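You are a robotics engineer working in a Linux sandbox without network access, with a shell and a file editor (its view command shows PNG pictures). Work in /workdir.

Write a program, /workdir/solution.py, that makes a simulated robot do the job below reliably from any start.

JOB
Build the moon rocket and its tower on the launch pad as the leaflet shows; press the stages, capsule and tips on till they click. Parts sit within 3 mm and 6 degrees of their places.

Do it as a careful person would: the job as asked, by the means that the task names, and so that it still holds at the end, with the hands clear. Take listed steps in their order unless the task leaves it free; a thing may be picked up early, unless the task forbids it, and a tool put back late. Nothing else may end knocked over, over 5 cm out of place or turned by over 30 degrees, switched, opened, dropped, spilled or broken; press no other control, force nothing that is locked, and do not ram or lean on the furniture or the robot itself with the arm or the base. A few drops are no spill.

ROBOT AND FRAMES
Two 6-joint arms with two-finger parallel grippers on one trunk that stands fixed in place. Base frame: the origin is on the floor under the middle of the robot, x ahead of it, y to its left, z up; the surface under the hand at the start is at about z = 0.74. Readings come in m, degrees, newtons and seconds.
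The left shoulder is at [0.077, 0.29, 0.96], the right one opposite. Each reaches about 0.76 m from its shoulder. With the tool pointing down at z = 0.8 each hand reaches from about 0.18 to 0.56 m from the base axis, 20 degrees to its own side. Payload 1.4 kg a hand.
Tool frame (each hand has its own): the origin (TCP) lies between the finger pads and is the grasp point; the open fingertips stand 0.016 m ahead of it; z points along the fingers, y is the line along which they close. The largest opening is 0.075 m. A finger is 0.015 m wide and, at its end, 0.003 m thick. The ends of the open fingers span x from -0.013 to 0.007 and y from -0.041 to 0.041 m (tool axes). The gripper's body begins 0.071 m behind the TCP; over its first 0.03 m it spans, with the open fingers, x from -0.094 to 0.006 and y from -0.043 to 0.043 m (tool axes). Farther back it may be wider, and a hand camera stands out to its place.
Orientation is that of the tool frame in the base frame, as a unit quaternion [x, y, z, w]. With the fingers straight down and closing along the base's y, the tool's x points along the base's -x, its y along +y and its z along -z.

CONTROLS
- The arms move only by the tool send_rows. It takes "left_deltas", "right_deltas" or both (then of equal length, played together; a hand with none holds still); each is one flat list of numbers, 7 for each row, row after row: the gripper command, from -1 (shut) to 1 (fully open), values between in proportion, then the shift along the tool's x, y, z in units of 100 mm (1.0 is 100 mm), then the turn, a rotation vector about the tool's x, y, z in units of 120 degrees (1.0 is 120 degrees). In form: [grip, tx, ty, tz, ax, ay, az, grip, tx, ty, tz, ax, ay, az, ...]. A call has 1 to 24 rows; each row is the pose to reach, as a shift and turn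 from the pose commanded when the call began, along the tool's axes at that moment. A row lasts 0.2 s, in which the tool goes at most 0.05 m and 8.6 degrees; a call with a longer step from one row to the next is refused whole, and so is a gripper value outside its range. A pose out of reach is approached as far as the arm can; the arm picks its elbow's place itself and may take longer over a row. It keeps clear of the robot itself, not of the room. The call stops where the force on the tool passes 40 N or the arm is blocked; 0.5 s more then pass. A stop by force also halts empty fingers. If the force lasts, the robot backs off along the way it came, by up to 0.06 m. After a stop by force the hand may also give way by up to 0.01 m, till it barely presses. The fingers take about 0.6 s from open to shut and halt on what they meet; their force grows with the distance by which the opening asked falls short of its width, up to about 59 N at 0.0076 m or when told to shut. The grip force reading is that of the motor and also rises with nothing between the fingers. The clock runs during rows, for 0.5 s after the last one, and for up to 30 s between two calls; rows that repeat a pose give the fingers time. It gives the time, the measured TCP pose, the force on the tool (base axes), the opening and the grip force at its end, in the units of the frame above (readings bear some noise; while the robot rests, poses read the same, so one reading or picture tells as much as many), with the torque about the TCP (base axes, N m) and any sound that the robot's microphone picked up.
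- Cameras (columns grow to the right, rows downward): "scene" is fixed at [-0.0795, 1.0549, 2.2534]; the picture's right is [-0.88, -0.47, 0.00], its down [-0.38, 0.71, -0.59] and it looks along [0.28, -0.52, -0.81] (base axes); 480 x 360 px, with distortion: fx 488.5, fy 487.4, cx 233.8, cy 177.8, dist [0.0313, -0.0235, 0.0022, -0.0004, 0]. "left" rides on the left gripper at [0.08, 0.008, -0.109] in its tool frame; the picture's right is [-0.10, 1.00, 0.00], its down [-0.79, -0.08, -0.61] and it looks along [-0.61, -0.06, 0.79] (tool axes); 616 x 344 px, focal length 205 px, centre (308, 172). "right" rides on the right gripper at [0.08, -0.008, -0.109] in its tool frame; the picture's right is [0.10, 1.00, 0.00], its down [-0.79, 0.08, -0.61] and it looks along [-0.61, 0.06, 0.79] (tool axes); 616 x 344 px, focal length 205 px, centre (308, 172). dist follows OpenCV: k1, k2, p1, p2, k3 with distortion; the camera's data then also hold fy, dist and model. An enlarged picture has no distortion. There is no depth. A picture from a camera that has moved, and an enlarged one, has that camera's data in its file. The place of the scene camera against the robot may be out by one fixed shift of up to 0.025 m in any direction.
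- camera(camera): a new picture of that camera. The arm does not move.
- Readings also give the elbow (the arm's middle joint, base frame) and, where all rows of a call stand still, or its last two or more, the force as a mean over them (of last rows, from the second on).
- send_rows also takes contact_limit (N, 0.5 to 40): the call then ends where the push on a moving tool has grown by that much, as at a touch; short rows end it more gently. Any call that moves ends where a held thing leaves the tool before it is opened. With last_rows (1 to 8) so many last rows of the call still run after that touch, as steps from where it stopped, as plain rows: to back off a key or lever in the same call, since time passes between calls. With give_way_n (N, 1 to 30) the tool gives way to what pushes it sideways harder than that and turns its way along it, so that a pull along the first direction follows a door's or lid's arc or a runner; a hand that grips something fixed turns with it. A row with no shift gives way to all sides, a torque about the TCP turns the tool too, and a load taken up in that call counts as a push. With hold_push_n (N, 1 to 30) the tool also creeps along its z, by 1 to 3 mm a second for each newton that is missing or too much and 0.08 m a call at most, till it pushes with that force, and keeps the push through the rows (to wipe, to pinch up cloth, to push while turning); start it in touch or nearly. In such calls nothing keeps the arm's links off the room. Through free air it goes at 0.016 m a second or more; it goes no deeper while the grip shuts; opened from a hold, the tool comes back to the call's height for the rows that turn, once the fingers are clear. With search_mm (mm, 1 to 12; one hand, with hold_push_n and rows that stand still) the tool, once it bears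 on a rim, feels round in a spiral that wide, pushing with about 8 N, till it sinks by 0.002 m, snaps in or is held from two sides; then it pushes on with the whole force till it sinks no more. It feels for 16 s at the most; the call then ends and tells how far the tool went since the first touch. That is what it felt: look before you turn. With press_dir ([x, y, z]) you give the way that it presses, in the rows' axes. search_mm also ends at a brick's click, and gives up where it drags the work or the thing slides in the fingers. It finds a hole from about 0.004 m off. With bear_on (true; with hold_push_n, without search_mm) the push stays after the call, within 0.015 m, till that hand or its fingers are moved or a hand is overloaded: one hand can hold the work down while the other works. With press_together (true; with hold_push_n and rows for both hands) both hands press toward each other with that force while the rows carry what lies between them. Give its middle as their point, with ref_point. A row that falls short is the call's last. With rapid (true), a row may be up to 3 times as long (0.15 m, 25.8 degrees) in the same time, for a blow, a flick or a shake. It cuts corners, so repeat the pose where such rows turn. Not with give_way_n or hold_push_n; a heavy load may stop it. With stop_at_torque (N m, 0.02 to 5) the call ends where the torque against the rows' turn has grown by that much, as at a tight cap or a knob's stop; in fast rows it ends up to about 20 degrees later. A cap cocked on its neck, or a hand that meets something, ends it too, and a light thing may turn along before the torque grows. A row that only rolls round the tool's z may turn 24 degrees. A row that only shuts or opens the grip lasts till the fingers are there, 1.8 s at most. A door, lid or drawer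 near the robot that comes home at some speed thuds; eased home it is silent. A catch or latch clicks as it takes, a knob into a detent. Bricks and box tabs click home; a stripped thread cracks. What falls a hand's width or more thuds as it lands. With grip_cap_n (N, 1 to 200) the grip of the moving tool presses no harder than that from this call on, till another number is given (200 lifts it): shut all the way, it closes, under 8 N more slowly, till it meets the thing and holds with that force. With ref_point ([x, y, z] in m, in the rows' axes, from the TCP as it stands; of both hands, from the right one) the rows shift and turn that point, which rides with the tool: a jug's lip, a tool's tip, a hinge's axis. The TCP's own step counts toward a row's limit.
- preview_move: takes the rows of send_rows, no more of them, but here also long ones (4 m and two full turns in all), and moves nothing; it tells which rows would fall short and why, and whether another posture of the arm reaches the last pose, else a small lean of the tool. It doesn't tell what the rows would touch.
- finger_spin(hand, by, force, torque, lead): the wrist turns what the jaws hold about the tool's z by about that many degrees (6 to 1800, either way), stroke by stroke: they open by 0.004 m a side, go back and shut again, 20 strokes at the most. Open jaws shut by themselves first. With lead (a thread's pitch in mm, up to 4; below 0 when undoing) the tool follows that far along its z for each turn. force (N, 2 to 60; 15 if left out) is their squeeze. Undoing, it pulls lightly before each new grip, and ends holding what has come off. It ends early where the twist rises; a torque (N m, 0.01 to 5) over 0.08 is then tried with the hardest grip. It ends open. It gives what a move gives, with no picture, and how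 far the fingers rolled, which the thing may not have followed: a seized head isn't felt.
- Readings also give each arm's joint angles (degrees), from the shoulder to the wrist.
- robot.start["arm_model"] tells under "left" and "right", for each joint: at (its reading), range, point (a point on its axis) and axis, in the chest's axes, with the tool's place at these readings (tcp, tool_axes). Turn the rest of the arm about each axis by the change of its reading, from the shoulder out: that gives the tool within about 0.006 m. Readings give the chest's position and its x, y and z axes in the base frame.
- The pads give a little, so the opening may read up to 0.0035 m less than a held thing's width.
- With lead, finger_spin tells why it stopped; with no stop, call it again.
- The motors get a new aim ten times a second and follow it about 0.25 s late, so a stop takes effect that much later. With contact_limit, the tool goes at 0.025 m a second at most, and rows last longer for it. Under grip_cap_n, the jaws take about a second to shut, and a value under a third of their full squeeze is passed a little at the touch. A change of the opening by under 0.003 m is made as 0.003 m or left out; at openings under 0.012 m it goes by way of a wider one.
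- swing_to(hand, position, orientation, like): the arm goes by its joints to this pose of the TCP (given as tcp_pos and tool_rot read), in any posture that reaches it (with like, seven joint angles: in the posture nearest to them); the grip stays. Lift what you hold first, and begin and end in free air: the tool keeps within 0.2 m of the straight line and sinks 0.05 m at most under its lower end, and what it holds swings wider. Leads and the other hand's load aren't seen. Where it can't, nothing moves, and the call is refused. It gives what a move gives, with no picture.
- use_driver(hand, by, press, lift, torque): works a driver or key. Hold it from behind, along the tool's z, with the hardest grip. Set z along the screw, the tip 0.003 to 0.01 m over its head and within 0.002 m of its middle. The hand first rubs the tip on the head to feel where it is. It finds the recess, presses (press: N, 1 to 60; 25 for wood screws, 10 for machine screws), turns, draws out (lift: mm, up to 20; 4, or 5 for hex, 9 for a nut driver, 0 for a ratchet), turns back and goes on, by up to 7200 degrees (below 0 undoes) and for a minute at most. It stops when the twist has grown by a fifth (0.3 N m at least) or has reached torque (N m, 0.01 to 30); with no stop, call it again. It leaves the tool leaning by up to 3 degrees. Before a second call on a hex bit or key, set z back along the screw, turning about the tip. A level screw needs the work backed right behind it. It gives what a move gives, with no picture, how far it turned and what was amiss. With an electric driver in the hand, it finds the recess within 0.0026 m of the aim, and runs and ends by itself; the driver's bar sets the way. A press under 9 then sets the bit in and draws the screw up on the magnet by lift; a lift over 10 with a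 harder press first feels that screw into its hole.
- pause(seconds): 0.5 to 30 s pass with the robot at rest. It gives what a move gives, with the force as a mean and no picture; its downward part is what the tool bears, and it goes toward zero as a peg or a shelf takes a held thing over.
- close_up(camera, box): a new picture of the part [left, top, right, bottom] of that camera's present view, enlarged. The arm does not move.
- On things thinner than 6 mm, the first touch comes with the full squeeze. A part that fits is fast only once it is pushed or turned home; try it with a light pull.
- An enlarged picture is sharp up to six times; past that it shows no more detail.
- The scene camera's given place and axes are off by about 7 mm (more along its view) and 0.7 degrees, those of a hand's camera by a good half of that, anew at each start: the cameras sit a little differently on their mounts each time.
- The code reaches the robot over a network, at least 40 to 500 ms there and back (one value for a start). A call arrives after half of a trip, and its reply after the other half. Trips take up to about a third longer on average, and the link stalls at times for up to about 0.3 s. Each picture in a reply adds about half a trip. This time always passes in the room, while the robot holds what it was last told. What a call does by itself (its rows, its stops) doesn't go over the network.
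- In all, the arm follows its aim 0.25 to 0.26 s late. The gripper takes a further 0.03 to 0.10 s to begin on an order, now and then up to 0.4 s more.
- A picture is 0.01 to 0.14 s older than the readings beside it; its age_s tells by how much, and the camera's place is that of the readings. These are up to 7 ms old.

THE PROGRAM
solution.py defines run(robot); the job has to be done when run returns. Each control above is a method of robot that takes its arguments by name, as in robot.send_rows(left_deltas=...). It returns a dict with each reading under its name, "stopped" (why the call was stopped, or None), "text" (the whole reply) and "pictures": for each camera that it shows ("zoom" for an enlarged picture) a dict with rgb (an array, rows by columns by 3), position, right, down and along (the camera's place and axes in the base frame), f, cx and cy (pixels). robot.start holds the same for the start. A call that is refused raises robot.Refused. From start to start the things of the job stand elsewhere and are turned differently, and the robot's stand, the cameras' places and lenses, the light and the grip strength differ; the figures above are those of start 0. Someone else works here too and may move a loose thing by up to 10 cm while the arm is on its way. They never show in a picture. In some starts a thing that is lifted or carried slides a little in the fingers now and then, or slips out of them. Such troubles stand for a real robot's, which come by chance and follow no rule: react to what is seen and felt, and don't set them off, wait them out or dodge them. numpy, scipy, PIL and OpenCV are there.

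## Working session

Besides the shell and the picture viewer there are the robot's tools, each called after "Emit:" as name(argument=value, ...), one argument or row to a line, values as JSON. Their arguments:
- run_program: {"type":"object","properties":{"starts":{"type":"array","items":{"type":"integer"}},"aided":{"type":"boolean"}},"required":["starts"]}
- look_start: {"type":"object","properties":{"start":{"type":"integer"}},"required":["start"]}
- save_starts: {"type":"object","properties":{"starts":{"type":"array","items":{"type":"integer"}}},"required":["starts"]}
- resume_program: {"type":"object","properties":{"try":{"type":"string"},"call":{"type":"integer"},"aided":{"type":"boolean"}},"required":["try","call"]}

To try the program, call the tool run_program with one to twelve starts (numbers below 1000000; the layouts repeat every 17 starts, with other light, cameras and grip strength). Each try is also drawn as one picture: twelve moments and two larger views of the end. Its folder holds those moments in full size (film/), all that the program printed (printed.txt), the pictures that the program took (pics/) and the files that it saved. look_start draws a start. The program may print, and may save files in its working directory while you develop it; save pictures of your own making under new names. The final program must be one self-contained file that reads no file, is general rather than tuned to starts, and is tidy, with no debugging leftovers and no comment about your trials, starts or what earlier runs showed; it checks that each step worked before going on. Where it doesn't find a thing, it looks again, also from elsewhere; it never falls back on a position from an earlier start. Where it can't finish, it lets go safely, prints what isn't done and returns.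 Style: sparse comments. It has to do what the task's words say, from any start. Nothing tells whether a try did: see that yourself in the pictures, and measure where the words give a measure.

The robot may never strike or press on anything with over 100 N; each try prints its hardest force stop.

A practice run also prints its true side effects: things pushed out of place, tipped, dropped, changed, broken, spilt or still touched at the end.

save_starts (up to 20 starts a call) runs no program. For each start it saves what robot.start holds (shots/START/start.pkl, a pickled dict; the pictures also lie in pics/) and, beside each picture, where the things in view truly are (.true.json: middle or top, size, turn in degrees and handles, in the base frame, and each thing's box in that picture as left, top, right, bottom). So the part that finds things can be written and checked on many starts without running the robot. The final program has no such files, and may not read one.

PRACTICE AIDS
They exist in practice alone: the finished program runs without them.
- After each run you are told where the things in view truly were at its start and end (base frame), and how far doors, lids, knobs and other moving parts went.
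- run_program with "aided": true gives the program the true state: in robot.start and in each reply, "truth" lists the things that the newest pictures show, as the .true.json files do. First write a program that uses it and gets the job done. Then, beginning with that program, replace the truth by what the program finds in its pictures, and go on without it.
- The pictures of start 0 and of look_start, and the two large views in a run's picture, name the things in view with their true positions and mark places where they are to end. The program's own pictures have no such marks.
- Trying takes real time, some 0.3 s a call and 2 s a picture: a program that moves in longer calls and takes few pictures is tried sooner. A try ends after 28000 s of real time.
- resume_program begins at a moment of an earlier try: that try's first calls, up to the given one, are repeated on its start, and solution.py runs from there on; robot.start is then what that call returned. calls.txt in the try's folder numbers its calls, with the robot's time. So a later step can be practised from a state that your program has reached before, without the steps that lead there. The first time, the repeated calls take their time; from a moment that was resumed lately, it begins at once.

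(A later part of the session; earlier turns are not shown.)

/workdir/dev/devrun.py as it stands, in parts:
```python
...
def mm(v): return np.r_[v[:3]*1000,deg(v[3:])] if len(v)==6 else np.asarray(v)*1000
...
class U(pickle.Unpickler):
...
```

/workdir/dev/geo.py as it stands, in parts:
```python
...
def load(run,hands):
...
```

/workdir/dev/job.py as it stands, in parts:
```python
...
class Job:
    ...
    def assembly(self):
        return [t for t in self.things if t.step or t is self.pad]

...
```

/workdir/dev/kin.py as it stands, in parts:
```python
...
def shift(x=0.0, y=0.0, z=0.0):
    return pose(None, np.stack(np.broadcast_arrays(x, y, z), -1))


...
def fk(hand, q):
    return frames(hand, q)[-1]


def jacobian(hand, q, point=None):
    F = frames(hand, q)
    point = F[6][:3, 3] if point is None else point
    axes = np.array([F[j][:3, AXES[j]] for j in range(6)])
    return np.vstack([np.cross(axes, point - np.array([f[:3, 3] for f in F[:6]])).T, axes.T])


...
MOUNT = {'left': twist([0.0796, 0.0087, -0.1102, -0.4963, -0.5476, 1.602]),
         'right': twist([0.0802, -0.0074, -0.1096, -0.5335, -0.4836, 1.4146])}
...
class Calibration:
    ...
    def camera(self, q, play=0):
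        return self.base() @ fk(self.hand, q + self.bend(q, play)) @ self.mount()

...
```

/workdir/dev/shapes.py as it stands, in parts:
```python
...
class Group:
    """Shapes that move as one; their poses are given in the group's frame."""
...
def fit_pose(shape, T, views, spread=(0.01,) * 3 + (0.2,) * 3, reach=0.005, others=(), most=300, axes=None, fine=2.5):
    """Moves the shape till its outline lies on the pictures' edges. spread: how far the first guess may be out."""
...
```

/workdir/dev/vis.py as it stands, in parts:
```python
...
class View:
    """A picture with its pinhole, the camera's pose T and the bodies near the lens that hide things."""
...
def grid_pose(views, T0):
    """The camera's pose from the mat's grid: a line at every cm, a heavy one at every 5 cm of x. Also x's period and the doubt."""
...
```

Emit:
run_program(
  starts=[4,11,2],
  aided=true,
)

```text
start 4: the program ran to its end; ended at 336 s after 216 calls; force stops 0; side effects: rk core is still touched; picture: runs/021_start4/film.png
truly, at the start (base frame, m): launch pad middle [0.412, 0.013, 0.764], turned -12.0 degrees; tail unit middle [0.594, 0.13, 0.772], turned 108.0 degrees; tail fin middle [0.376, 0.251, 0.775], turned -90.0 degrees; short booster pair middle [0.321, 0.2, 0.816], turned 174.0 degrees; tail fin middle [0.376, 0.326, 0.775], turned -90.0 degrees; short booster pair middle [0.596, 0.272, 0.816], turned 177.0 degrees; booster yoke middle [0.315, -0.165, 0.755], turned 128.0 degrees; launch tower middle [0.569, -0.183, 0.833], turned -90.0 degrees; first stage middle [0.472, 0.342, 0.77], turned 157.0 degrees; red booster tip middle [0.455, -0.224, 0.759], turned -50.0 degrees; red booster tip middle [0.421, -0.406, 0.759], turned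 -43.0 degrees; red booster tip middle [0.621, -0.295, 0.759], turned 38.0 degrees; red booster tip middle [0.356, -0.399, 0.759], turned 172.0 degrees; second stage middle [0.586, 0.01, 0.768], turned -66.0 degrees; crew capsule middle [0.293, -0.407, 0.761], turned 125.0 degrees; nose spike middle [0.322, -0.355, 0.755], turned 169.0 degrees
truly, at the end (base frame, m): launch pad middle [0.412, 0.013, 0.764], turned -12.0 degrees; tail unit middle [0.412, 0.013, 0.79], turned -12.0 degrees; tail fin middle [0.42, 0.048, 0.794], turned -14.0 degrees; short booster pair middle [0.447, 0.006, 0.834], turned 168.0 degrees; tail fin middle [0.404, -0.022, 0.794], turned 167.0 degrees; short booster pair middle [0.376, 0.021, 0.834], turned 169.0 degrees; booster yoke middle [0.316, -0.165, 0.755], turned 128.0 degrees; launch tower middle [0.569, -0.183, 0.833], turned -90.0 degrees; first stage middle [0.411, 0.015, 0.972], turned 85.0 degrees; red booster tip middle [0.455, -0.224, 0.759], turned -50.0 degrees; red booster tip middle [0.421, -0.406, 0.759], turned -43.0 degrees; red booster tip middle [0.621, -0.295, 0.759], turned 38.0 degrees; red booster tip middle [0.356, -0.399, 0.759], turned 172.0 degrees; second stage middle [0.586, 0.01, 0.768], turned -66.0 degrees; crew capsule middle [0.293, -0.407, 0.761], turned 125.0 degrees; nose spike middle [0.322, -0.356, 0.755], turned 169.0 degrees
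e 280, in do
    self.seat(step, move)
    ~~~~~~~~~^^^^^^^^^^^^
  File "/workdir/dev/devrun.py", line 36, in g
    r=f(*a,**k)
  File "/workdir/dev/job.py", line 242, in seat
    goal = self.sight_pad(arm) @ step.seat @ spin
           ~~~~~~~~~~~~~~^^^^^
  File "/workdir/dev/job.py", line 202, in sight_pad
    raise Setback('the pad is not where it was')
job.Setback: the pad is not where it was

start 11: the program ran to its end; ended at 631 s after 381 calls; force stops 0; side effects: none; picture: runs/021_start11/film.png
truly, at the start (base frame, m): launch pad middle [0.488, 0.153, 0.764], turned -91.0 degrees; tail unit middle [0.336, 0.255, 0.772], turned -133.0 degrees; tail fin middle [0.372, 0.36, 0.775], turned -90.0 degrees; short booster pair middle [0.557, 0.307, 0.816], turned 23.0 degrees; tail fin middle [0.372, 0.435, 0.775], turned -90.0 degrees; short booster pair middle [0.416, 0.512, 0.808], turned 89.0 degrees; booster yoke middle [0.318, 0.04, 0.755], turned -149.0 degrees; launch tower middle [0.562, -0.075, 0.833], turned -90.0 degrees; first stage middle [0.505, 0.484, 0.77], turned -77.0 degrees; red booster tip middle [0.331, -0.087, 0.759], turned -137.0 degrees; red booster tip middle [0.356, -0.147, 0.759], turned 80.0 degrees; red booster tip middle [0.455, -0.282, 0.759], turned -12.0 degrees; red booster tip middle [0.573, -0.142, 0.759], turned 110.0 degrees; second stage middle [0.522, -0.212, 0.768], turned 139.0 degrees; crew capsule middle [0.439, -0.134, 0.765], turned 169.0 degrees; nose spike middle [0.512, -0.094, 0.755], turned 16.0 degrees
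truly, at the end (base frame, m): launch pad middle [0.488, 0.153, 0.764], turned -91.0 degrees; tail unit middle [0.488, 0.153, 0.79], turned -91.0 degrees; tail fin middle [0.525, 0.152, 0.794], turned -93.0 degrees; short booster pair middle [0.487, 0.117, 0.834], turned 89.0 degrees; tail fin middle [0.452, 0.154, 0.794], turned 88.0 degrees; short booster pair middle [0.489, 0.189, 0.834], turned 89.0 degrees; booster yoke middle [0.488, 0.153, 0.895], turned -91.0 degrees; launch tower middle [0.562, -0.075, 0.833], turned -90.0 degrees; first stage middle [0.488, 0.153, 0.859], turned -144.0 degrees; red booster tip middle [0.472, 0.189, 0.91], turned 153.0 degrees; red booster tip middle [0.356, -0.147, 0.759], turned 80.0 degrees; red booster tip middle [0.455, -0.282, 0.759], turned -12.0 degrees; red booster tip middle [0.351, -0.03, 0.759], turned 110.0 degrees; second stage middle [0.522, -0.212, 0.768], turned 139.0 degrees; crew capsule middle [0.439, -0.134, 0.765], turned 169.0 degrees; nose spike middle [0.512, -0.094, 0.755], turned 16.0 degrees
^^^^
  File "solution.py", line 10, in main
    if not job.do(step): print('no plan',step.kind.name); return
           ~~~~~~^^^^^^
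  File "/workdir/dev/job.py", line 278, in do
    self.pick(thing, move)
    ~~~~~~~~~^^^^^^^^^^^^^
  File "/workdir/dev/job.py", line 154, in pick
    raise Setback('the fingers closed beside the ' + kind.name)
job.Setback: the fingers closed beside the booster tip

start 2: the program ran to its end; ended at 131 s after 104 calls; force stops 0; side effects: rk fin0 is still touched; picture: runs/021_start2/film.png
truly, at the start (base frame, m): launch pad middle [0.48, 0.104, 0.764], turned -90.0 degrees; tail unit middle [0.364, 0.014, 0.772], turned 73.0 degrees; tail fin middle [0.379, 0.363, 0.775], turned -90.0 degrees; short booster pair middle [0.317, 0.294, 0.816], turned -52.0 degrees; tail fin middle [0.379, 0.438, 0.775], turned -90.0 degrees; short booster pair middle [0.596, 0.469, 0.816], turned 175.0 degrees; booster yoke middle [0.347, -0.302, 0.754], turned -45.0 degrees; launch tower middle [0.57, -0.071, 0.833], turned -90.0 degrees; first stage middle [0.379, 0.494, 0.77], turned 56.0 degrees; red booster tip middle [0.279, -0.045, 0.751], turned 144.0 degrees; red booster tip middle [0.437, -0.028, 0.759], turned 114.0 degrees; red booster tip middle [0.457, -0.155, 0.759], turned -95.0 degrees; red booster tip middle [0.569, -0.169, 0.759], turned -38.0 degrees; second stage middle [0.601, 0.124, 0.768], turned 31.0 degrees; crew capsule middle [0.362, -0.184, 0.765], turned -149.0 degrees; nose spike middle [0.455, -0.074, 0.755], turned 2.0 degrees
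truly, at the end (base frame, m): launch pad middle [0.48, 0.104, 0.764], turned -90.0 degrees; tail unit middle [0.479, 0.104, 0.79], turned 90.0 degrees; tail fin middle [0.529, 0.1, 0.859], turned -90.0 degrees; short booster pair middle [0.317, 0.294, 0.816], turned -52.0 degrees; tail fin middle [0.379, 0.438, 0.775], turned -90.0 degrees; short booster pair middle [0.596, 0.469, 0.816], turned 175.0 degrees; booster yoke middle [0.347, -0.302, 0.754], turned -45.0 degrees; launch tower middle [0.57, -0.071, 0.833], turned -90.0 degrees; first stage middle [0.379, 0.494, 0.77], turned 56.0 degrees; red booster tip middle [0.279, -0.045, 0.751], turned 144.0 degrees; red booster tip middle [0.437, -0.028, 0.759], turned 114.0 degrees; red booster tip middle [0.457, -0.155, 0.759], turned -95.0 degrees; red booster tip middle [0.569, -0.169, 0.759], turned -38.0 degrees; second stage middle [0.601, 0.124, 0.768], turned 31.0 degrees; crew capsule middle [0.362, -0.184, 0.765], turned -149.0 degrees; nose spike middle [0.455, -0.074, 0.755], turned 2.0 degrees
e 280, in do
    self.seat(step, move)
    ~~~~~~~~~^^^^^^^^^^^^
  File "/workdir/dev/devrun.py", line 36, in g
    r=f(*a,**k)
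  File "/workdir/dev/job.py", line 242, in seat
    goal = self.sight_pad(arm) @ step.seat @ spin
           ~~~~~~~~~~~~~~^^^^^
  File "/workdir/dev/job.py", line 202, in sight_pad
    raise Setback('the pad is not where it was')
job.Setback: the pad is not where it was
```

```bash
cd /workdir; grep -h -E 'PLAN|LOWER|SETBACK|!!|push|fit seat' runs/021_start11/trace.txt | cut -c1-170; tail -32 runs/021_start11/trace.txt | head -20 | cut -c1-170
```

```text
  63 PLAN t74 cpu20 tail unit [334.4 254.9 748. ] left cost 1.1 w44 tilt -8->-8 seat H[-0.   1.8 43.8]
  83 LOWER tail unit True [-0.3  0.2 -0.4  0.3  0.2  0.1]
  85   push err [-0.4  0.3 -1.4 -0.1  0.1 -0. ] F [-1.3  0.3  4.8] w 43.0 [-0. -0. -4.]
  86   push err [-0.   0.   0.2 -0.   0.   0. ] F [-2.7  1.7  1.3] w 43.0 [0. 0. 2.]
  89   fit seat tail unit sc 0.61 n 205 d [-0.1  0.2 -0.3 -0.3 -0.  -0.1] sd [0.2 0.1 0.3] true [1.1 0.1 0.1] y-91.0 t0
  89 PLAN t128 cpu21 fin [370.2 360.  748. ] left cost 1.2 w4 tilt -8->-8 seat H[-0.   4.2 41.8]
 111 LOWER fin True [ 1.1 -0.6  2.3 -0.1 -0.1 -0.1]
 113   push err [-0.   0.1  0.2  0.1  0.  -0.1] F [-1.7  0.8  5.8] w 3.2 [-0. -0. -4.]
 114   push err [ 0.8 -0.3  1.4 -0.  -0.1 -0. ] F [-1.3  1.   1. ] w 3.2 [0. 0. 2.]
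 117   fit seat fin sc 0.73 n 28 d [ 1.7 -0.7  1.1  0.1  0.9  0.1] sd [1.  0.4 1.6] true [ 0.7  1.2 -0.6] y-92.0 t1
 117 PLAN t169 cpu22 fin [370.3 435.2 748. ] left cost 2.4 w4 tilt -15->-15 rest [380. -20. 748.] 0 H[-0.  -4.5 49.5]
 135 PLAN t201 cpu22 fin [378.9 -18.5 748. ] right cost 1.3 w4 tilt -45->-46 seat H[-0.  18.9 29.5]
 157 LOWER fin True [-0.5 -0.7  3.8 -0.3  0.1 -0.2]
 159   push err [ 0.  -0.7 -0.9 -0.1 -0.3 -0.2] F [-1.2  1.3  6.3] w 3.2 [-0. -0. -4.]
 160   push err [ 1.5  0.1  1.6  0.1 -0.7 -0.2] F [-0.8 -1.6  0.4] w 3.2 [0. 0. 2.]
 163   fit seat fin sc 0.74 n 69 d [ 0.2  0.6  1.5 -0.1 -0.6 -0.4] sd [1.3 0.3 0.4] true [ 1.  -1.  -0.9] y88.0 t1
 163 PLAN t248 cpu23 booster pair [555.1 307.2 748. ] left cost 1.2 w25 tilt -30->-30 seat H[ -0.   13.1 104.7]
 183 LOWER booster pair True [ 0.1 -0.2  5.8 -0.3  0.1 -0.1]
 185   push err [ 0.   0.5 -0.9 -0.2  0.1 -0.1] F [-0.8 -0.3  6.3] w 24.2 [-0. -0. -4.]
 186   push err [ 0.4 -0.1  0.6 -0.  -0.1  0. ] F [-0.7  1.2 -0.1] w 24.2 [0. 0. 2.]
 189   fit seat booster pair sc 0.67 n 231 d [ 1.9 -1.  -0.  -0.2  0.  -0.4] sd [0.5 0.1 0.4] true [ 0.3  0.7 -0.3] y89.0 t0
 189 PLAN t293 cpu24 booster pair [414.3 512.8 740. ] left cost 1.1 w25 tilt -15->-15 seat H[ -0.   19.5 105.5]
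 211   push err [ 0.2  0.1 -6.2  0.1  0.2 -0.3] F [-0.7 -0.3  1.1] w 24.2 [ 0.   0.  -2.5]
 211 LOWER booster pair True [-0.1  0.1 -0.1  0.1  0.2 -0.3]
 213   push err [ 0.   0.1 -1.1  0.  -0.  -0.2] F [-0.3  0.8  5. ] w 23.9 [-0. -0. -4.]
 214   push err [ 0.2  0.   0.7  0.  -0.1 -0.1] F [-0.6  0.7  0.9] w 23.9 [0. 0. 2.]
 217   fit seat booster pair sc 0.65 n 215 d [ 1.8 -0.5 -0.3  0.1  0.5  0.7] sd [0.5 0.1 0.6] true [0.9 0.3 0. ] y89.0 t0
 217 PLAN t336 cpu25 first stage [556.8 495.6 770.1] left cost 2.8 w44 tilt -38->52 rest [380. -20. 748.] 0 H[ 4.2  0.  79.4]
 236 PLAN t373 cpu26 first stage [380.2 -21.6 748. ] left cost 1.4 w24 tilt -23->-23 seat H[ -3.2   0.  104.2]
 256 LOWER first stage True [-0.1  1.   2.5  0.2  0.1  0. ]
 258   push err [-0.3  0.1 -0.8  0.2  0.1 -0. ] F [ 1.  -0.9  6.5] w 23.0 [-0. -0. -4.]
 259   push err [-0.5  0.  -1.9  0.1  0.2 -0. ] F [ 0.3 -0.3  8.6] w 23.0 [-0. -0. -8.]
 260   push err [-0.6  0.1 -3.1  0.2  0.4 -0. ] F [-1.1  0.  12.2] w 23.0 [ -0.  -0. -12.]
 261   push err [-1.4  0.2 -4.8  0.2  0.6 -0. ] F [-0.3  0.2 17.6] w 23.0 [ -0.  -0. -16.]
 262   push err [-3.6  0.8 -6.8  0.4  1.1 -0.1] F [ 1.   0.9 20.4] w 23.0 [ -0.  -0. -20.]
 263   push err [-4.5  1.2 -8.2  0.5  1.4 -0. ] F [-0.1  0.6 23.7] w 23.0 [ -0.  -0. -24.]
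 264   push err [ -5.7   1.5 -13.1   0.6   2.   -0. ] F [ 1.3  0.2 26.4] w 23.0 [ -0.  -0. -28.]
 265   push err [ -6.2   1.6 -14.1   0.7   2.2  -0. ] F [ 0.4  0.7 29.8] w 23.0 [ -0.  -0. -32.]
 266   push err [ 5.9 -1.7 11.5 -0.7 -2.   0. ] F [-1.7  1.1  6. ] w 23.0 [0. 0. 2.]
 269   fit seat first stage sc 0.71 n 209 d [ 0.9  0.5 -1.1 -0.2  0.4 -0. ] sd [0.3 0.3 0.5] true [1.6 0.2 0.3] y-144.0 t0
 269 PLAN t427 cpu26 yoke [316.2  40.1 748.2] left cost 2.1 w44 tilt 7->8 seat H[ 0.4  0.  22. ]
 291 LOWER yoke True [-0.2 -0.6  2.8 -0.2  0.  -0.1]
 293   push err [-0.5  0.7 -1.6  0.2  0.2 -0.1] F [-0.2  0.5  6.2] w 43.0 [-0. -0. -4.]
 294   push err [ 0.  -0.8  0.5 -0.3  0.  -0. ] F [-1.2 -0.1 -0.9] w 43.0 [0. 0. 2.]
 297   fit seat yoke sc 0.63 n 278 d [-0.8 -0.5 -1.1 -0.   0.9 -0.1] sd [0.1 0.1 0.4] true [2.1 0.6 0. ] y-91.0 t0
 297 PLAN t469 cpu29 booster tip [334.5 -71.  762.8] right cost 4.0 w25 tilt -49->38 rest [330. -80. 748.] 0 H[ 8.1  0.  18.5]
 316 PLAN t506 cpu30 booster tip [328.  -81.2 748. ] left cost 1.9 w25 tilt -15->-16 seat H[-4.3  0.  23.3]
 336 LOWER booster tip True [-1.  -0.9  3.  -0.1  0.1 -0.1]
 338   push err [-0.   0.3  0.6  0.  -0.1  0.1] F [0.6 0.6 6.1] w 23.7 [-0. -0. -4.]
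 339   push err [-0.2  0.3 -0.4  0.  -0.   0.1] F [ 0.3  0.5 10.9] w 23.7 [-0. -0. -8.]
 340   push err [-0.3  0.3 -1.5  0.1  0.1  0.1] F [-0.9 -0.2 13. ] w 23.7 [ -0.  -0. -12.]
 341   push err [-0.8  0.2 -2.3  0.   0.3  0.1] F [ 0.  -0.6 17.3] w 23.7 [ -0.  -0. -16.]
 342   push err [-1.4  0.1 -3.3  0.1  0.5  0.1] F [-1.5 -0.2 20.5] w 23.7 [ -0.  -0. -20.]
 343   push err [-3.4  0.8 -7.3  0.3  1.4  0.1] F [ 0.3 -0.2 23.4] w 23.7 [ -0.  -0. -24.]
 344   push err [ -5.1   1.2 -12.3   0.5   2.2   0.1] F [ 1.4 -0.7 25.9] w 23.9 [ -0.  -0. -28.]
 345   push err [ -6.4   1.5 -16.9   0.7   2.8   0.1] F [ 1.3  0.  28.3] w 23.9 [ -0.  -0. -32.]
 346   push err [ 6.1 -1.6 10.2 -0.6 -2.2  0. ] F [ 0.6 -0.1  6.4] w 23.9 [0. 0. 2.]
 349   fit seat booster tip sc 0.80 n 44 d [ 0.1 -0.4  0.2  0.  -0.2  0. ] sd [0.5 0.5 0.8] true [ 1.6 -0.5 -0. ] y153.0 t0
 349 PLAN t562 cpu35 booster tip [ 587.  -147.8  762.8] right cost 5.7 w25 tilt -19->-11 rest [367.2 -30.  762.8] 101 H[13.  0.  8.]
 368 PLAN t600 cpu38 booster tip [367.  -30.1 762.8] left cost 4.1 w25 tilt -49->53 seat H[ 8.1  0.  18.5]
 381 SETBACK the fingers closed beside the booster tip
 367   grip 37.9 -> 38.0 f 0.2
 368   line err [ 0.8 -0.  -0.3 -0.1 -0.  -0. ] F [ 0.5 -0.5 -1.1] w 38.0
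 368 PLAN t600 cpu38 booster tip [367.  -30.1 762.8] left cost 4.1 w25 tilt -49->53 seat H[ 8.1  0.  18.5]
 369   go right [-12. -26. 120.  55.  -0.   0.]
 370   go left [-64.  26. 119.   5. -45. -58.]
 371   cal n25 [-0.2  0.2 -0.2  0.   0.  -0. ]
 372   fit measure booster tip sc 0.88 n 53 d [ 0.5 -0.1 -0.  -0.  -0.2  0.6] sd [0.8 0.1 0.4] true [ 0.6  0.2 -0.4] y110.0 t101
 373   line err [17.8  5.9 23.8 -2.5 -3.4  3.2] F [-0.9  1.3  0.4] w 44.9
 374   fit measure booster tip sc 0.88 n 49 d [-0.3  0.6 -0.3  0.   0.3 -0.2] sd [0.7 0.1 0.2] true [ 1.  -0.3 -0.1] y110.0 t101
 375   line err [14.6  1.2 24.4 -2.3 -3.3  2.3] F [-0.7  1.4 -0.2] w 44.9
 376   line err [14.2  0.7 24.5 -2.2 -3.3  2.2] F [-0.9  1.8  0.8] w 44.9
 377   line err [15.8  3.1 24.3 -1.9 -3.   2.4] F [-0.2  0.7  1.1] w 44.9
 378   line err [15.2  4.1 23.8 -1.5 -2.7  2.4] F [-1.2  0.9  1. ] w 44.9
 378   settle err [15.2  4.1 23.8 -1.5 -2.7  2.4] F [-1.2  0.9  1. ] w 44.9
 379   grip 0.0 -> 0.0 f 35.4
 380   grip 35.0 -> 35.0 f 0.1
 381   line err [22.7  5.7 21.8 -2.6 -3.8  3.3] F [ 0.7 -0.3 -0.6] w 35.0
 381 SETBACK the fingers closed beside the booster tip
Traceback (most recent call last):
  File "/workdir/dev/devrun.py", line 81, in run
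```

```bash
cd /workdir; grep -v '^  File\|^    ' runs/021_start2/trace.txt | tail -18 | cut -c1-170; echo;  grep -h -E 'PLAN|LOWER|SETBACK|!!|sight_pad' runs/021_start4/trace.txt | cut -c1-170; ls runs/021_start4/ov | tail -3; ls runs/021_start2/ov | tail -3
```

```text
  94   fit measure fin sc 0.63 n 71 d [ 1.   0.5 -0.1 -0.2 -0.8 -0.4] sd [0.5 0.4 0.7] true [ 7.8  2.6 -0.4] y-90.0 t0
  95   line err [-1.3 -0.8 -0.5 -0.2  0.2  0. ] F [ 0.1 -0.3  0.6] w 24.1
  96   fit measure fin sc 0.62 n 74 d [ 0.1 -0.4 -0.  -0.  -0.1 -0. ] sd [0.4 0.2 0.6] true [ 7.6  3.  -0.4] y-90.0 t0
  97   line err [ 1.8  1.   1.7  0.  -0.2  0.1] F [-1.1  0.3  1.1] w 24.1
  98   line err [-1.  -0.6 -1.  -0.   0.2 -0.2] F [0.4 0.6 1.1] w 24.1
  98   settle err [-1.  -0.6 -1.  -0.   0.2 -0.2] F [0.4 0.6 1.1] w 24.1
  99   grip 0.0 -> 3.4 f 31.4
 100   line err [ 0.1  0.2  0.8  0.1 -0.1  0.2] F [ 0.2 -0.9 -1.4] w 3.4
 101   line err [ 0.5  0.2  0.9  0.2 -0.1  0.4] F [-0.3 -1.4 -1.2] w 3.4
 102   fit check_hold fin sc 0.52 n 73 d [-1.7  0.  -1.2  0.5  1.   0.2] sd [0.6 0.1 0.9] true [ 9.5  2.5 -1.3] y-90.0 t4
 102 seat
 103   go left [-22.  63.  36.  72.  -6. -21.]
 104   cal n9 [0. 0. 0. 0. 0. 0.]
 104   fit sight_pad group sc 0.20 n 439 d [-0.9  0.5  1.6 -0.5  0.   1.3] sd [0.3 0.1 0.4] 
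 104 SETBACK the pad is not where it was
Traceback (most recent call last):
job.Setback: the pad is not where it was
 104 END t130 cpu27

  63 PLAN t75 cpu13 tail unit [587.4 128.  748. ] left cost 1.1 w44 tilt -23->-22 seat H[-0.   3.2 43.2]
  78   fit sight_pad group sc 0.77 n 457 d [ 0.4 -0.1 -0.3 -0.1  0.2  0.1] sd [0.1 0.1 0.2] 
  83 LOWER tail unit True [-0.1 -0.5  5.3 -0.1 -0.2 -0. ]
  89 PLAN t126 cpu14 fin [370.1 250.6 748. ] left cost 1.3 w4 tilt 7->8 seat H[ 0.   6.4 47. ]
 102   fit sight_pad group sc 0.77 n 458 d [-0.  -0.7  0.3  0.3 -0.4 -0.1] sd [0.1 0.1 0.2] 
 111 LOWER fin True [ 0.7  0.6  0.8  0.1 -0.2  0. ]
 117 PLAN t171 cpu14 fin [370.2 324.7 748. ] left cost 1.2 w4 tilt -8->-7 seat H[-0.   4.2 41.8]
 131   fit sight_pad group sc 0.70 n 427 d [-0.2  1.3 -0.3 -0.1  0.1  0.2] sd [0.1 0.1 0.2] 
 141 LOWER fin True [-0.3  0.4  4.5  0.2  0.1 -0.2]
 147 PLAN t219 cpu15 booster pair [314.1 198.9 748.1] right cost 1.1 w25 tilt -22->-23 seat H[ -0.   20.2 105.2]
 164   fit sight_pad group sc 0.37 n 443 d [ 1.7 -1.8  1.1 -0.  -0.7 -0.4] sd [0.1 0.3 0.3] 
 171 LOWER booster pair True [-0.7 -1.4  4.  -0.2  0.1 -0.1]
 177 PLAN t268 cpu16 booster pair [589.8 269.6 748. ] left cost 1.3 w59 tilt -23->-24 seat H[-3.2  0.  80.2]
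 191   fit sight_pad group sc 0.70 n 268 d [-1.9  1.5 -0.9  0.1  0.4  0.3] sd [0.4 0.2 0.4] 
 196 LOWER booster pair True [ 0.3 -0.1  5.2  0.1 -0.  -0.1]
 202 PLAN t309 cpu17 first stage [444.8 290.1 770. ] left cost 2.5 w24 tilt 27->-67 seat H[ -5.9   0.  100.4]
 216   fit sight_pad group sc 0.00 n 0 d [0. 0. 0. 0. 0. 0.] sd [4. 4. 2.] 
 216 SETBACK the pad is not where it was
    goal = self.sight_pad(arm) @ step.seat @ spin
  File "/workdir/dev/job.py", line 202, in sight_pad
0207_measure_firststage.jpg
0213_check_hold_firststage.jpg
0216_sight_pad_group.jpg
0096_measure_fin.jpg
0102_check_hold_fin.jpg
0104_sight_pad_group.jpg
```

```bash
cd /workdir; python3 - <<'E'
import cv2,numpy as np,pickle
fs=['runs/021_start2/ov/0104_sight_pad_group.jpg','runs/021_start4/ov/0164_sight_pad_group.jpg','runs/021_start4/ov/0216_sight_pad_group.jpg','runs/021_start2/ov/0102_check_hold_fin.jpg']
I=[cv2.resize(cv2.imread(f),(770,430)) for f in fs]
cv2.imwrite('pics/a.png',np.vstack([np.hstack(I[:2]),np.hstack(I[2:])]))
np.set_printoptions(precision=1,suppress=True,linewidth=200)
L=pickle.load(open('runs/021_start11/log.pkl','rb'))
for l in L[-8:]: print(l[0],np.degrees(l[2]),np.degrees(l[4]))
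E
cat dev/vis.py | sed -n 70,160p
```

```text
right [-12. -25. 120.  55.   0.   0.] [-12.  -25.6 120.   55.   -0.1   0. ]
left [-66.1  29.6 118.3   5.2 -42.1 -56.1] [-63.6  25.9 119.1   4.7 -45.1 -57.5]
left [-62.9  34.3 117.   -0.5 -41.1 -53. ] [-61.1  31.  117.8  -1.5 -43.5 -53.5]
left [-61.9  36.1 116.5  -2.7 -40.2 -51.3] [-60.4  32.9 116.9  -3.3 -42.4 -51.6]
left [-61.1  37.3 116.   -4.1 -39.9 -50.3] [-59.8  34.2 116.4  -4.8 -42.1 -50.6]
left [-61.1  37.3 116.   -4.1 -39.9 -50.3] [-59.4  34.1 116.2  -4.1 -41.9 -50.5]
left [-61.1  37.3 116.   -4.1 -39.9 -50.3] [-59.3  34.1 116.2  -3.7 -41.8 -50.4]
left [-66.2  29.7 118.1   5.7 -42.2 -56.7] [-63.8  26.9 118.7   3.7 -44.8 -56.5]
def chroma(rgb):
    """Logarithms of red and of blue over green."""
    f = np.log(cv2.GaussianBlur(rgb.astype(np.float32), (0, 0), 1.2) + 4)
    return f[..., ::2] - f[..., 1:2]


def ridge_points(view):
    """Rays through the thin bright lines on the mat, the planes that hold those lines, and their strength."""
    g = cv2.GaussianBlur(np.log(view.rgb.astype(np.float32) @ np.float32([0.45, 0.35, 0.2]) + 30), (0, 0), 1.1)
    gy, gx = np.gradient(g)
    gxx, gyy, gxy = (cv2.Sobel(g, cv2.CV_32F, *order, ksize=3) / 4 for order in ((2, 0), (0, 2), (1, 1)))
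    half = np.hypot((gxx - gyy) / 2, gxy)
    low = (gxx + gyy) / 2 - half
    angle = 0.5 * np.arctan2(-2 * gxy, gyy - gxx)
    nx, ny = np.cos(angle), np.sin(angle)
    t = -(gx * nx + gy * ny) / np.minimum(low, -1e-6)
    mask = cv2.erode(green_mask(view.rgb).astype(np.uint8), np.ones((5, 5), np.uint8), borderValue=0) > 0
    ok = mask & (low < -0.003) & (np.abs(t) < 0.55) & (np.abs(low + 2 * half) < -0.6 * low)
    v, u = np.nonzero(ok)
    ray = view.rays(np.c_[u + (t * nx)[ok], v + (t * ny)[ok]])
    return ray, unit(np.cross(ray, np.c_[-ny[ok], nx[ok], 0 * u])), -low[ok], np.full(len(u), view.f)


def grid_pose(views, T0):
    """The camera's pose from the mat's grid: a line at every cm, a heavy one at every 5 cm of x. Also x's period and the doubt."""
    ray, normal, power, f = (np.concatenate(x) for x in zip(*map(ridge_points, views)))
    steep = -unit(ray @ T0[:3, :3].T)[:, 2]
    keep = np.nonzero((steep > 0.2) & (0.01 * f * steep ** 2 * norm(ray, axis=1) > 4 * (T0[2, 3] - MAT_Z)))[0]
    if len(keep) < 600:
        return None
    luck = np.minimum(power[keep], np.percentile(power[keep], 60)) * np.random.default_rng(0).random(len(keep))
    keep = keep[np.argsort(-luck)[:9000]]
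    ray, normal, power, f = ray[keep], normal[keep], power[keep], f[keep]
    weight = np.minimum(power / np.median(power), 3)
    for trust in (0.03, 0.003, 0.0003):
        R = T0[:3, :3]
        for scale in (0.15, 0.12, 0.1, 0.08, 0.06, 0.05, 0.04, 0.04):
            n = normal @ R.T
            axis = (np.abs(n[:, 0]) < np.abs(n[:, 1])).astype(int)
            along = np.eye(3)[1 - axis]
            e, J = (n * along).sum(1), np.cross(n, along)
            w = weight / (1 + (e / scale) ** 2) ** 2
            w /= w.sum()
            R = rotv(np.linalg.solve((J.T * w) @ J + trust * np.eye(3), trust * logr(T0[:3, :3] @ R.T) - J.T @ (w * e))) @ R
        ok = np.abs(e) < 0.15
        if min((axis[ok] == 0).sum(), (axis[ok] == 1).sum()) > 150:
            found = lay_grid(pose(R, T0[:3, 3]), ray[ok], axis[ok], weight[ok], f[ok], power[ok])
            if found and norm(gap(T0, found[0])[3:]) < rad(10):
                return found
    return None


def lay_grid(T0, ray, axis, weight, f, power):
    R, p, each = T0[:3, :3], T0[:3, 3], np.arange(len(ray))
    d = ray @ R.T
    flat, height = d[:, :2] / np.maximum(-d[:, 2:], 0.05), p[2] - MAT_Z
    sample = flat[::max(1, len(flat) // 150)]
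    near = np.exp(-((flat - sample[:, None]) ** 2).sum(2) * (height / 0.06) ** 2) * weight / (1 + (flat ** 2).sum(1))
    centre = sample[np.argmax(np.minimum(near @ (axis == 0), near @ (axis == 1)))]
    far = norm(flat - centre, axis=1) * height
    close = far < 0.11
    heights = np.maximum(height + np.arange(-0.035, 0.035, 0.001), 0.02)
    wave = np.exp(2j * np.pi * heights[:, None] * (flat - centre)[each, axis][close] / 0.01 - (far[close] / 0.055) ** 2) * weight[close]
    sums = np.stack([wave[:, axis[close] == k].sum(1) for k in (0, 1)], 1)
    best = np.argmax(np.abs(sums).sum(1))
    p = np.r_[p[:2] + wrap(-np.angle(sums[best]) / (2 * np.pi) * 0.01 - p[:2] - centre * heights[best], 0.01), MAT_Z + heights[best]]
    for reach in (0.05, 0.05, 0.06, 0.08, 0.1, 0.13, 0.17, 0.22, 0.3, 1, 1, 1):
        d = ray @ R.T
        d[:, 2] = np.minimum(d[:, 2], -0.05)
        s = (MAT_Z - p[2]) / d[:, 2]
        x = (p + d * s[:, None])[each, axis]
        e = wrap(x, 0.01)
        g = np.eye(3)[axis] - EZ * (d[each, axis] / d[:, 2])[:, None]
        J = np.c_[g, np.cross(d * s[:, None], g)]
        pixel = norm(g, axis=1) * np.maximum(s, 0.01) / f
        sigma = np.minimum(0.0015, pixel * 0.7 + (0.0006 if reach < 1 else 0.00005))
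        w = weight * (far < reach) / (1 + (e / sigma) ** 2) ** 2 / pixel ** 2
        H = (J.T * w) @ J + np.diag([1e2] * 3 + [1e3] * 3)
        step = -np.linalg.solve(H, J.T @ (w * e))
        p, R = p + step[:3], rotv(step[3:]) @ R
    hit = np.abs(e) < np.minimum(0.001, pixel + 0.0001)
    if np.average(hit, weights=weight) < 0.7 or np.diag(np.linalg.inv(H))[3:].max() > rad(0.1) ** 2:
        return None
    mass = np.bincount(np.round(x / 0.01).astype(int) % 5, power * hit * (axis == 0), 5)
    p[0] -= 0.01 * np.argmax(mass)
    return pose(R, p), 0.05 if mass.max() > 2 * np.sort(mass)[-2] else 0.01, 30 * np.linalg.inv(H)
```

View /workdir/pics/a.png

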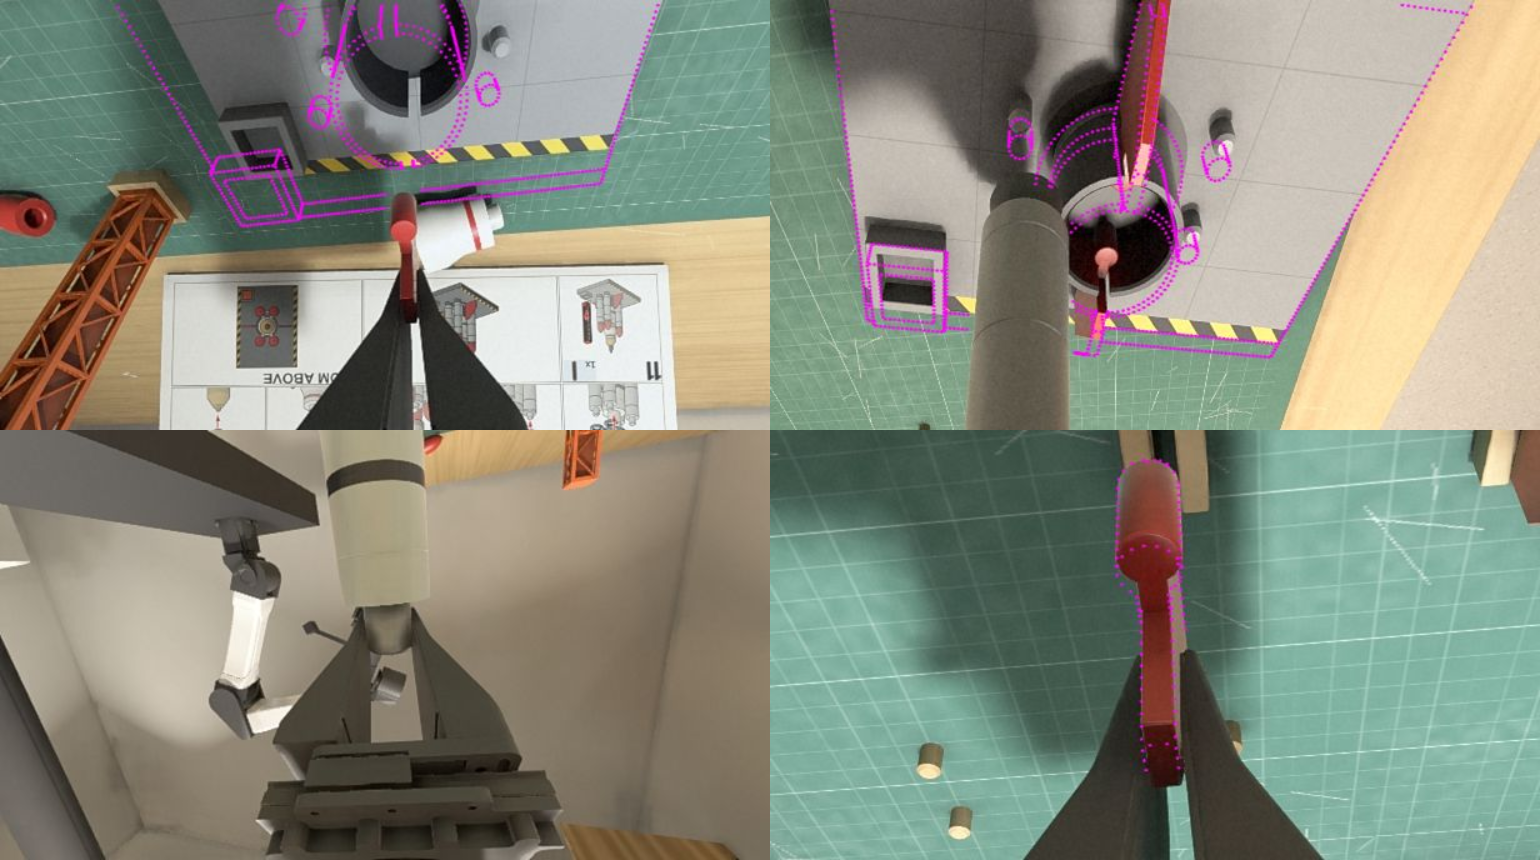

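```bash
cd /workdir; python3 - <<'E'
import numpy as np,pickle
np.set_printoptions(precision=1,suppress=True,linewidth=200)
L=pickle.load(open('runs/021_start2/log.pkl','rb'))
for l in L[-3:]: print(l[0],np.degrees(l[2]),np.degrees(l[3]),np.degrees(l[4]),l[6])
E
sed -n '/ 147 PLAN/,/ 177 PLAN/p' runs/021_start4/trace.txt | cut -c1-160; tail -4 runs/021_start2/calls.txt; ls runs/021_start2/pics | tail -4; cat runs/021_start2/pics/$(ls runs/021_start2/pics | grep json | tail -1) | head -c 900
```

```text
left [ 10.2  24.6 116.2  29.4   1.9  10.5] [ 10.5  23.6 115.7  29.8   2.3  10.8] [ 10.2  24.5 116.3  29.4   1.7  10.3] 5
left [ 10.4  19.2 114.8  36.2   1.9  10.7] [ 10.7  18.3 114.3  36.6   2.4  11.1] [ 10.4  19.1 114.8  36.2   1.7  10.3] 4
left [-22.4  62.   36.9  72.   -6.2 -21.1] [-22.7  62.7  36.4  72.4  -6.6 -21.5] [-22.3  62.7  35.7  72.4  -5.9 -20.8] 14
 147 PLAN t219 cpu15 booster pair [314.1 198.9 748.1] right cost 1.1 w25 tilt -22->-23 seat H[ -0.   20.2 105.2]
 149   go left [ 50. -21. 115.  50.  -0.   0.]
 150   go right [ 60.  49.  53.  54. -12. -20.]
 151   cal n7 [  0.6 -10.2   0.4   0.   -0.1  -0. ]
 152   fit measure booster pair sc 0.48 n 230 d [ 0.4 -4.3  0.8  0.6  0.1  0.1] sd [0.1 0.6 0.6] true [ 6.5  5.2 -1.5] y174.0 t0
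 153   line err [ 0.1 -0.5 -0.1  0.1 -0.1 -0.3] F [-1.8 -3.4 -1. ] w 44.9
 154   fit measure booster pair sc 0.52 n 230 d [-0.5 -0.7  0.6  1.  -0.1 -0.1] sd [0.1 0.5 0.4] true [ 7.1  5.9 -2. ] y174.0 t0
 155   line err [-0.6 -1.4 -3.5 -0.6  0.5 -0.1] F [-0.1 -0.1  0.4] w 44.9
 156   line err [ 1.3  1.5  1.4  0.1 -0.2 -0. ] F [-1.2 -0.8  0.4] w 44.9
 157   line err [-1.1 -0.8 -4.2 -0.3  0.2  0. ] F [1.6 2.6 0.1] w 44.9
 158   line err [ 1.3 -1.9  1.6 -0.   0.3 -0. ] F [ 0.2  0.4 -1. ] w 44.9
 158   settle err [ 1.3 -1.9  1.6 -0.   0.3 -0. ] F [ 0.2  0.4 -1. ] w 44.9
 159   grip 0.0 -> 23.9 f 28.3
 160   line err [ 0.5 -0.9 -1.3 -0.   0.  -0.1] F [-1.5 -2.8 -0.4] w 23.9
 161   line err [ 1.1  0.1 -0.8 -0.1  0.1 -0.2] F [ 0.1  0.6 -0.9] w 23.9
 162   fit check_hold booster pair sc 0.56 n 207 d [ 0.2 -0.1  0.4  1.8 -0.   0.1] sd [0.1 0.5 0.4] true [ 5.8  5.9 -2. ] y174.0 t0
 162 seat
 163   go right [ 36.  39.  61.  61. -16. -38.]
 164   cal n8 [-0.2 -0.1 -0.2 -0.   0.  -0. ]
 164   fit sight_pad group sc 0.37 n 443 d [ 1.7 -1.8  1.1 -0.  -0.7 -0.4] sd [0.1 0.3 0.3] 
 165   fit check_hold booster pair sc 0.53 n 209 d [ 0.1 -0.   0.1  0.  -0.1  0. ] sd [0.2 0.5 0.4] true [ 6.7  6.9 -1.6] y168.0 t3
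 166   line err [-0.2 -1.1 -2.2 -0.1  0.4 -0.4] F [0.8 0.3 0.3] w 23.9
 167   line err [ 2.2  1.5  2.3  0.3 -0.8  0.1] F [-0.5 -0.6 -1.8] w 23.9
 167   settle err [ 2.2  1.5  2.3  0.3 -0.8  0.1] F [-0.5 -0.6 -1.8] w 23.9
 168   line err [-1.2 -0.5 -0.2  0.   0.4 -0.2] F [-0.9  0.9  0.5] w 23.9
 169   fit check_hold booster pair sc 0.56 n 210 d [ 0.2  0.1 -0.1 -0.  -0.1  0.1] sd [0.2 0.6 0.5] true [ 7.6  7.6 -1.1] y167.0 t3
 169   fit sight_host launch pad sc 0.45 n 273 d [-0.9  0.2  0.  -0.  -0.   0.2] sd [0.2 0.4 0.3] true [ 7.1  2.  -2.1] y-12.0 t0
 170   line err [-1.4 -0.5 -2.5 -0.3  0.3  0.2] F [-1.3 -0.9 -0.6] w 23.9
 171   line err [-0.5 -0.9  0.3 -0.2  0.1 -0.1] F [-0.1 -0.3  0. ] w 23.9
 171 LOWER booster pair True [-0.7 -1.4  4.  -0.2  0.1 -0.1]
 172   line err [ 0.4 -0.9  1.5 -0.1  0.2  0.1] F [-1.  -0.4  2.2] w 23.9
 173   push err [ 0.1 -0.9 -0.4 -0.1  0.3  0.1] F [ 0.1 -0.7  6.9] w 23.9 [-0. -0. -4.]
 174   push err [ 0.2  0.2  0.7  0.1 -0.  -0.1] F [-1.5 -1.6 -0.4] w 23.9 [0. 0. 2.]
 175   grip 37.9 -> 37.9 f 0.0
 176   line err [ 1.3 -0.3  0.9  0.4 -0.2 -0.2] F [ 0.4  0.2 -0.9] w 37.9
 177   fit seat booster pair sc 0.40 n 224 d [ 2.  -2.9  1.   0.1  0.5 -0.5] sd [0.2 0.7 0.7] true [ 6.3  5.9 -3.1] y168.0 t0
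 177 PLAN t268 cpu16 booster pair [589.8 269.6 748. ] left cost 1.3 w59 tilt -23->-24 seat H[-3.2  0.  80.2]
101 127.0 s send_rows
102 127.0 s close_up
103 130.5 s send_rows
104 130.6 s close_up
118_zoom.json
118_zoom.png
120_zoom.json
120_zoom.png
{"position": [0.4286, 0.115, 0.9551], "right": [0.1083, 0.9927, 0.0542], "down": [0.6558, -0.1123, 0.7466], "along": [0.7472, -0.0453, -0.6631], "f": 303.1, "cx": 328.7, "cy": 254.4, "age_s": 0.053}
```

```bash
cd /workdir/dev; python3 - <<'E'
from kin import *
import pickle,json,glob
np.set_printoptions(precision=4,suppress=True,linewidth=200)
L=pickle.load(open('../runs/021_start2/log.pkl','rb'))
C=fk('left',L[-1][4])@MOUNT['left']; print(C[:3,3],C[:3,2])
C=fk('left',L[-2][4])@MOUNT['left']; print(C[:3,3],C[:3,2]); print(open('../runs/021_start2/pics/118_zoom.json').read())
E
grep -E 'cal|fit|go' ../runs/021_start2/trace.txt | cut -c1-160; grep -n -i 'truth\|true' ../runs/021_start2/printed.txt | head -3
```

```text
[0.428  0.117  0.9543] [ 0.7452 -0.0455 -0.6652]
[0.2797 0.3698 0.9332] [ 0.7375 -0.0593 -0.6728]
{"position": [0.2798, 0.3679, 0.9332], "right": [0.0968, 0.9951, 0.018], "down": [0.6682, -0.0783, 0.7399], "along": [0.7377, -0.0596, -0.6725], "f": 750.7, "cx": 317.3, "cy": 273.7, "age_s": 0.044}
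  64   go left [-42.  34.  91.  46.  -7. -24.]
  65   cal n7 [-0.7  0.6  0.3 -0.1 -0.  -0. ]
  66   fit measure tail unit sc 0.72 n 236 d [ 0.2 -0.2 -0.7 -0.1 -0.  -0.3] sd [0.2 0.1 0.3] true [9.4 3.2 0.7] y73.0 t0
  68   fit measure tail unit sc 0.78 n 233 d [-0.1 -0.6  0.1 -0.   0.1  0.2] sd [0.2 0.1 0.2] true [9.5 3.8 0.6] y73.0 t0
  76   fit check_hold tail unit sc 0.71 n 194 d [ 0.3  0.2  0.1 -0.1 -0.   0.1] sd [0.2 0.1 0.2] true [8.8 3.8 0.5] y73.0 t0
  77   go left [-25.  48.  66.  58.  -7. -23.]
  78   cal n8 [-0.3  0.  -0.   0.  -0.   0. ]
  78   fit sight_pad group sc 0.80 n 448 d [ 0.4 -0.8  2.4 -0.   0.1 -0. ] sd [0.1 0.1 0.2] 
  79   fit check_hold tail unit sc 0.71 n 194 d [ 0.1  0.  -0.1 -0.  -0.1  0.1] sd [0.2 0.1 0.2] true [8.4 4.4 0.8] y90.0 t1
  82   fit check_hold tail unit sc 0.75 n 194 d [ 0.1 -0.  -0.1 -0.1  0.1 -0.1] sd [0.3 0.1 0.3] true [7.9 3.2 0.1] y90.0 t0
  82   fit sight_host launch pad sc 0.82 n 259 d [ 0.7  0.7  0.2  0.  -0.1  0.1] sd [0.2 0.1 0.2] true [ 8.8  4.  -1.1] y-90.0 t0
  91   fit seat tail unit sc 0.74 n 208 d [-0.2  0.3 -0.7 -0.1  0.1  0. ] sd [0.2 0.1 0.3] true [8.  3.6 0.7] y90.0 t0
  92   go left [ 10.  19. 116.  36.   1.  10.]
  93   cal n9 [ 0.1 -0.1 -0.1  0.   0.   0. ]
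  94   fit measure fin sc 0.63 n 71 d [ 1.   0.5 -0.1 -0.2 -0.8 -0.4] sd [0.5 0.4 0.7] true [ 7.8  2.6 -0.4] y-90.0 t0
  96   fit measure fin sc 0.62 n 74 d [ 0.1 -0.4 -0.  -0.  -0.1 -0. ] sd [0.4 0.2 0.6] true [ 7.6  3.  -0.4] y-90.0 t0
 102   fit check_hold fin sc 0.52 n 73 d [-1.7  0.  -1.2  0.5  1.   0.2] sd [0.6 0.1 0.9] true [ 9.5  2.5 -1.3] y-90.0 t4
 103   go left [-22.  63.  36.  72.  -6. -21.]
 104   cal n9 [0. 0. 0. 0. 0. 0.]
 104   fit sight_pad group sc 0.20 n 439 d [-0.9  0.5  1.6 -0.5  0.   1.3] sd [0.3 0.1 0.4] 
Traceback (most recent call last):
```

```bash
cd /workdir/dev; export OMP_NUM_THREADS=1 OPENBLAS_NUM_THREADS=1; cat > t16.py <<'E'
import devrun,pickle,json,cv2,tools
from job import *
np.set_printoptions(precision=2,suppress=True,linewidth=200)
d='../runs/021_start2/'
job=devrun.U(open(d+'ck/91.pkl','rb')).load(); L=pickle.load(open(d+'log.pkl','rb')); arm=job.arms[0]; q=L[-1][4]
pic=json.load(open(d+'pics/120_zoom.json')); pic['rgb']=cv2.imread(d+'pics/120_zoom.png')[:,:,::-1]
C=arm.cal.camera(q); v=View(pic,C,arm.cast)
print('p',devrun.mm(arm.cal.p[:6]),deg(arm.cal.p[6:12]),deg(arm.cal.p[18:24]),deg(arm.cal.p[24:30]))
r=grid_pose([v],C); print('grid',r and devrun.mm(gap(C,r[0])))
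built=job.assembly(); group = Group([(t.kind.shape, inv(job.pad.T) @ t.T) for t in built], np.zeros(3))
for dx in (0,-0.008,-0.016):
  for dz in (0,-0.008):
    f=fit_pose(group,shift(dx,0,dz)@job.pad.T,[v],(0.01,0.01,0.01,0.03,0.03,0.03),0.012); C2=job.pad.T@inv(f.T)@C
    print(dx,dz,'%.2f'%f.score,devrun.mm(gap(C,C2)),deg(np.linalg.solve(jacobian('left',q,C[:3,3]),gap(C,C2))))
print(deg(np.array([s[0] for s in arm.cal.seen])))
for q,play,S,per,cov in arm.cal.seen: print(per,devrun.mm(gap(arm.cal.camera(q,play),S)))
E
python3 t16.py
```

```text
p [-32.37  -1.28   1.28   0.21  -0.9    0.15] [ 0.    0.08  0.01 -5.63  1.12 -0.76] [0.   0.05 0.05 0.26 0.68 0.45] [-0.19 -0.03 -0.05 -0.04 -0.05 -0.03]
grid [-45.61  -0.77   8.96  -1.37  -3.     0.1 ]
0 0 0.20 [-1.2  -3.4  -2.34  1.38 -0.59 -1.09] [-0.9   0.46 -0.62  0.1  -1.46  0.43]
0 -0.008 0.29 [ 0.77 -1.65 12.24 -1.27 -0.78  0.02] [ 0.02 -0.43 -2.32  1.56  0.87 -0.15]
-0.008 0 0.32 [16.52 -4.13 10.2  -0.15  1.72  0.49] [  0.52  12.4  -25.52  14.66   0.79  -0.1 ]
-0.008 -0.008 0.82 [ 7.14  0.05 10.14 -1.63 -2.26 -0.22] [ 0.37  0.27 -3.88  0.84  0.74  0.47]
-0.016 0 0.50 [12.83 -4.21  6.36 -0.29 -1.56  0.61] [  0.19   5.55 -12.9    5.83  -0.38  -0.36]
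-0.016 -0.008 0.82 [ 7.16  0.05 10.13 -1.63 -2.26 -0.22] [ 0.37  0.28 -3.89  0.85  0.74  0.47]
[[ 14.91  -0.52 100.59  69.71 -10.    34.68]
 [-40.08  20.36  79.89  80.11 -29.68 104.69]
 [ 24.9   30.29  64.69  79.9  -10.09  99.58]
 [ 20.07  29.72  59.89  80.29   0.09 -39.69]
 [ 30.08  24.7   80.42  74.52  34.8  -99.88]
 [-19.9  -15.67 110.28  54.66   0.29 -80.  ]
 [-42.24  34.37  91.47  45.99  -6.67 -24.  ]
 [-24.54  48.39  65.72  58.22  -7.11 -23.39]]
0.05 [  0.39 -10.08  -0.19   0.03  -0.03  -0.02]
0.05 [ 0.3  -0.19 -0.08  0.08  0.1   0.08]
0.05 [-50.64  -9.79  -1.15  -0.09  -0.12   0.04]
0.05 [-0.18 10.42  0.    0.    0.05 -0.12]
0.05 [-0.06  0.4   0.07 -0.06 -0.04 -0.02]
0.05 [ 0.64 -0.38  0.3  -0.1   0.05  0.01]
0.05 [ 0.1  -0.06  0.25 -0.04 -0.    0.03]
0.05 [-0.64 -9.7   0.    0.08 -0.1   0.03]
```

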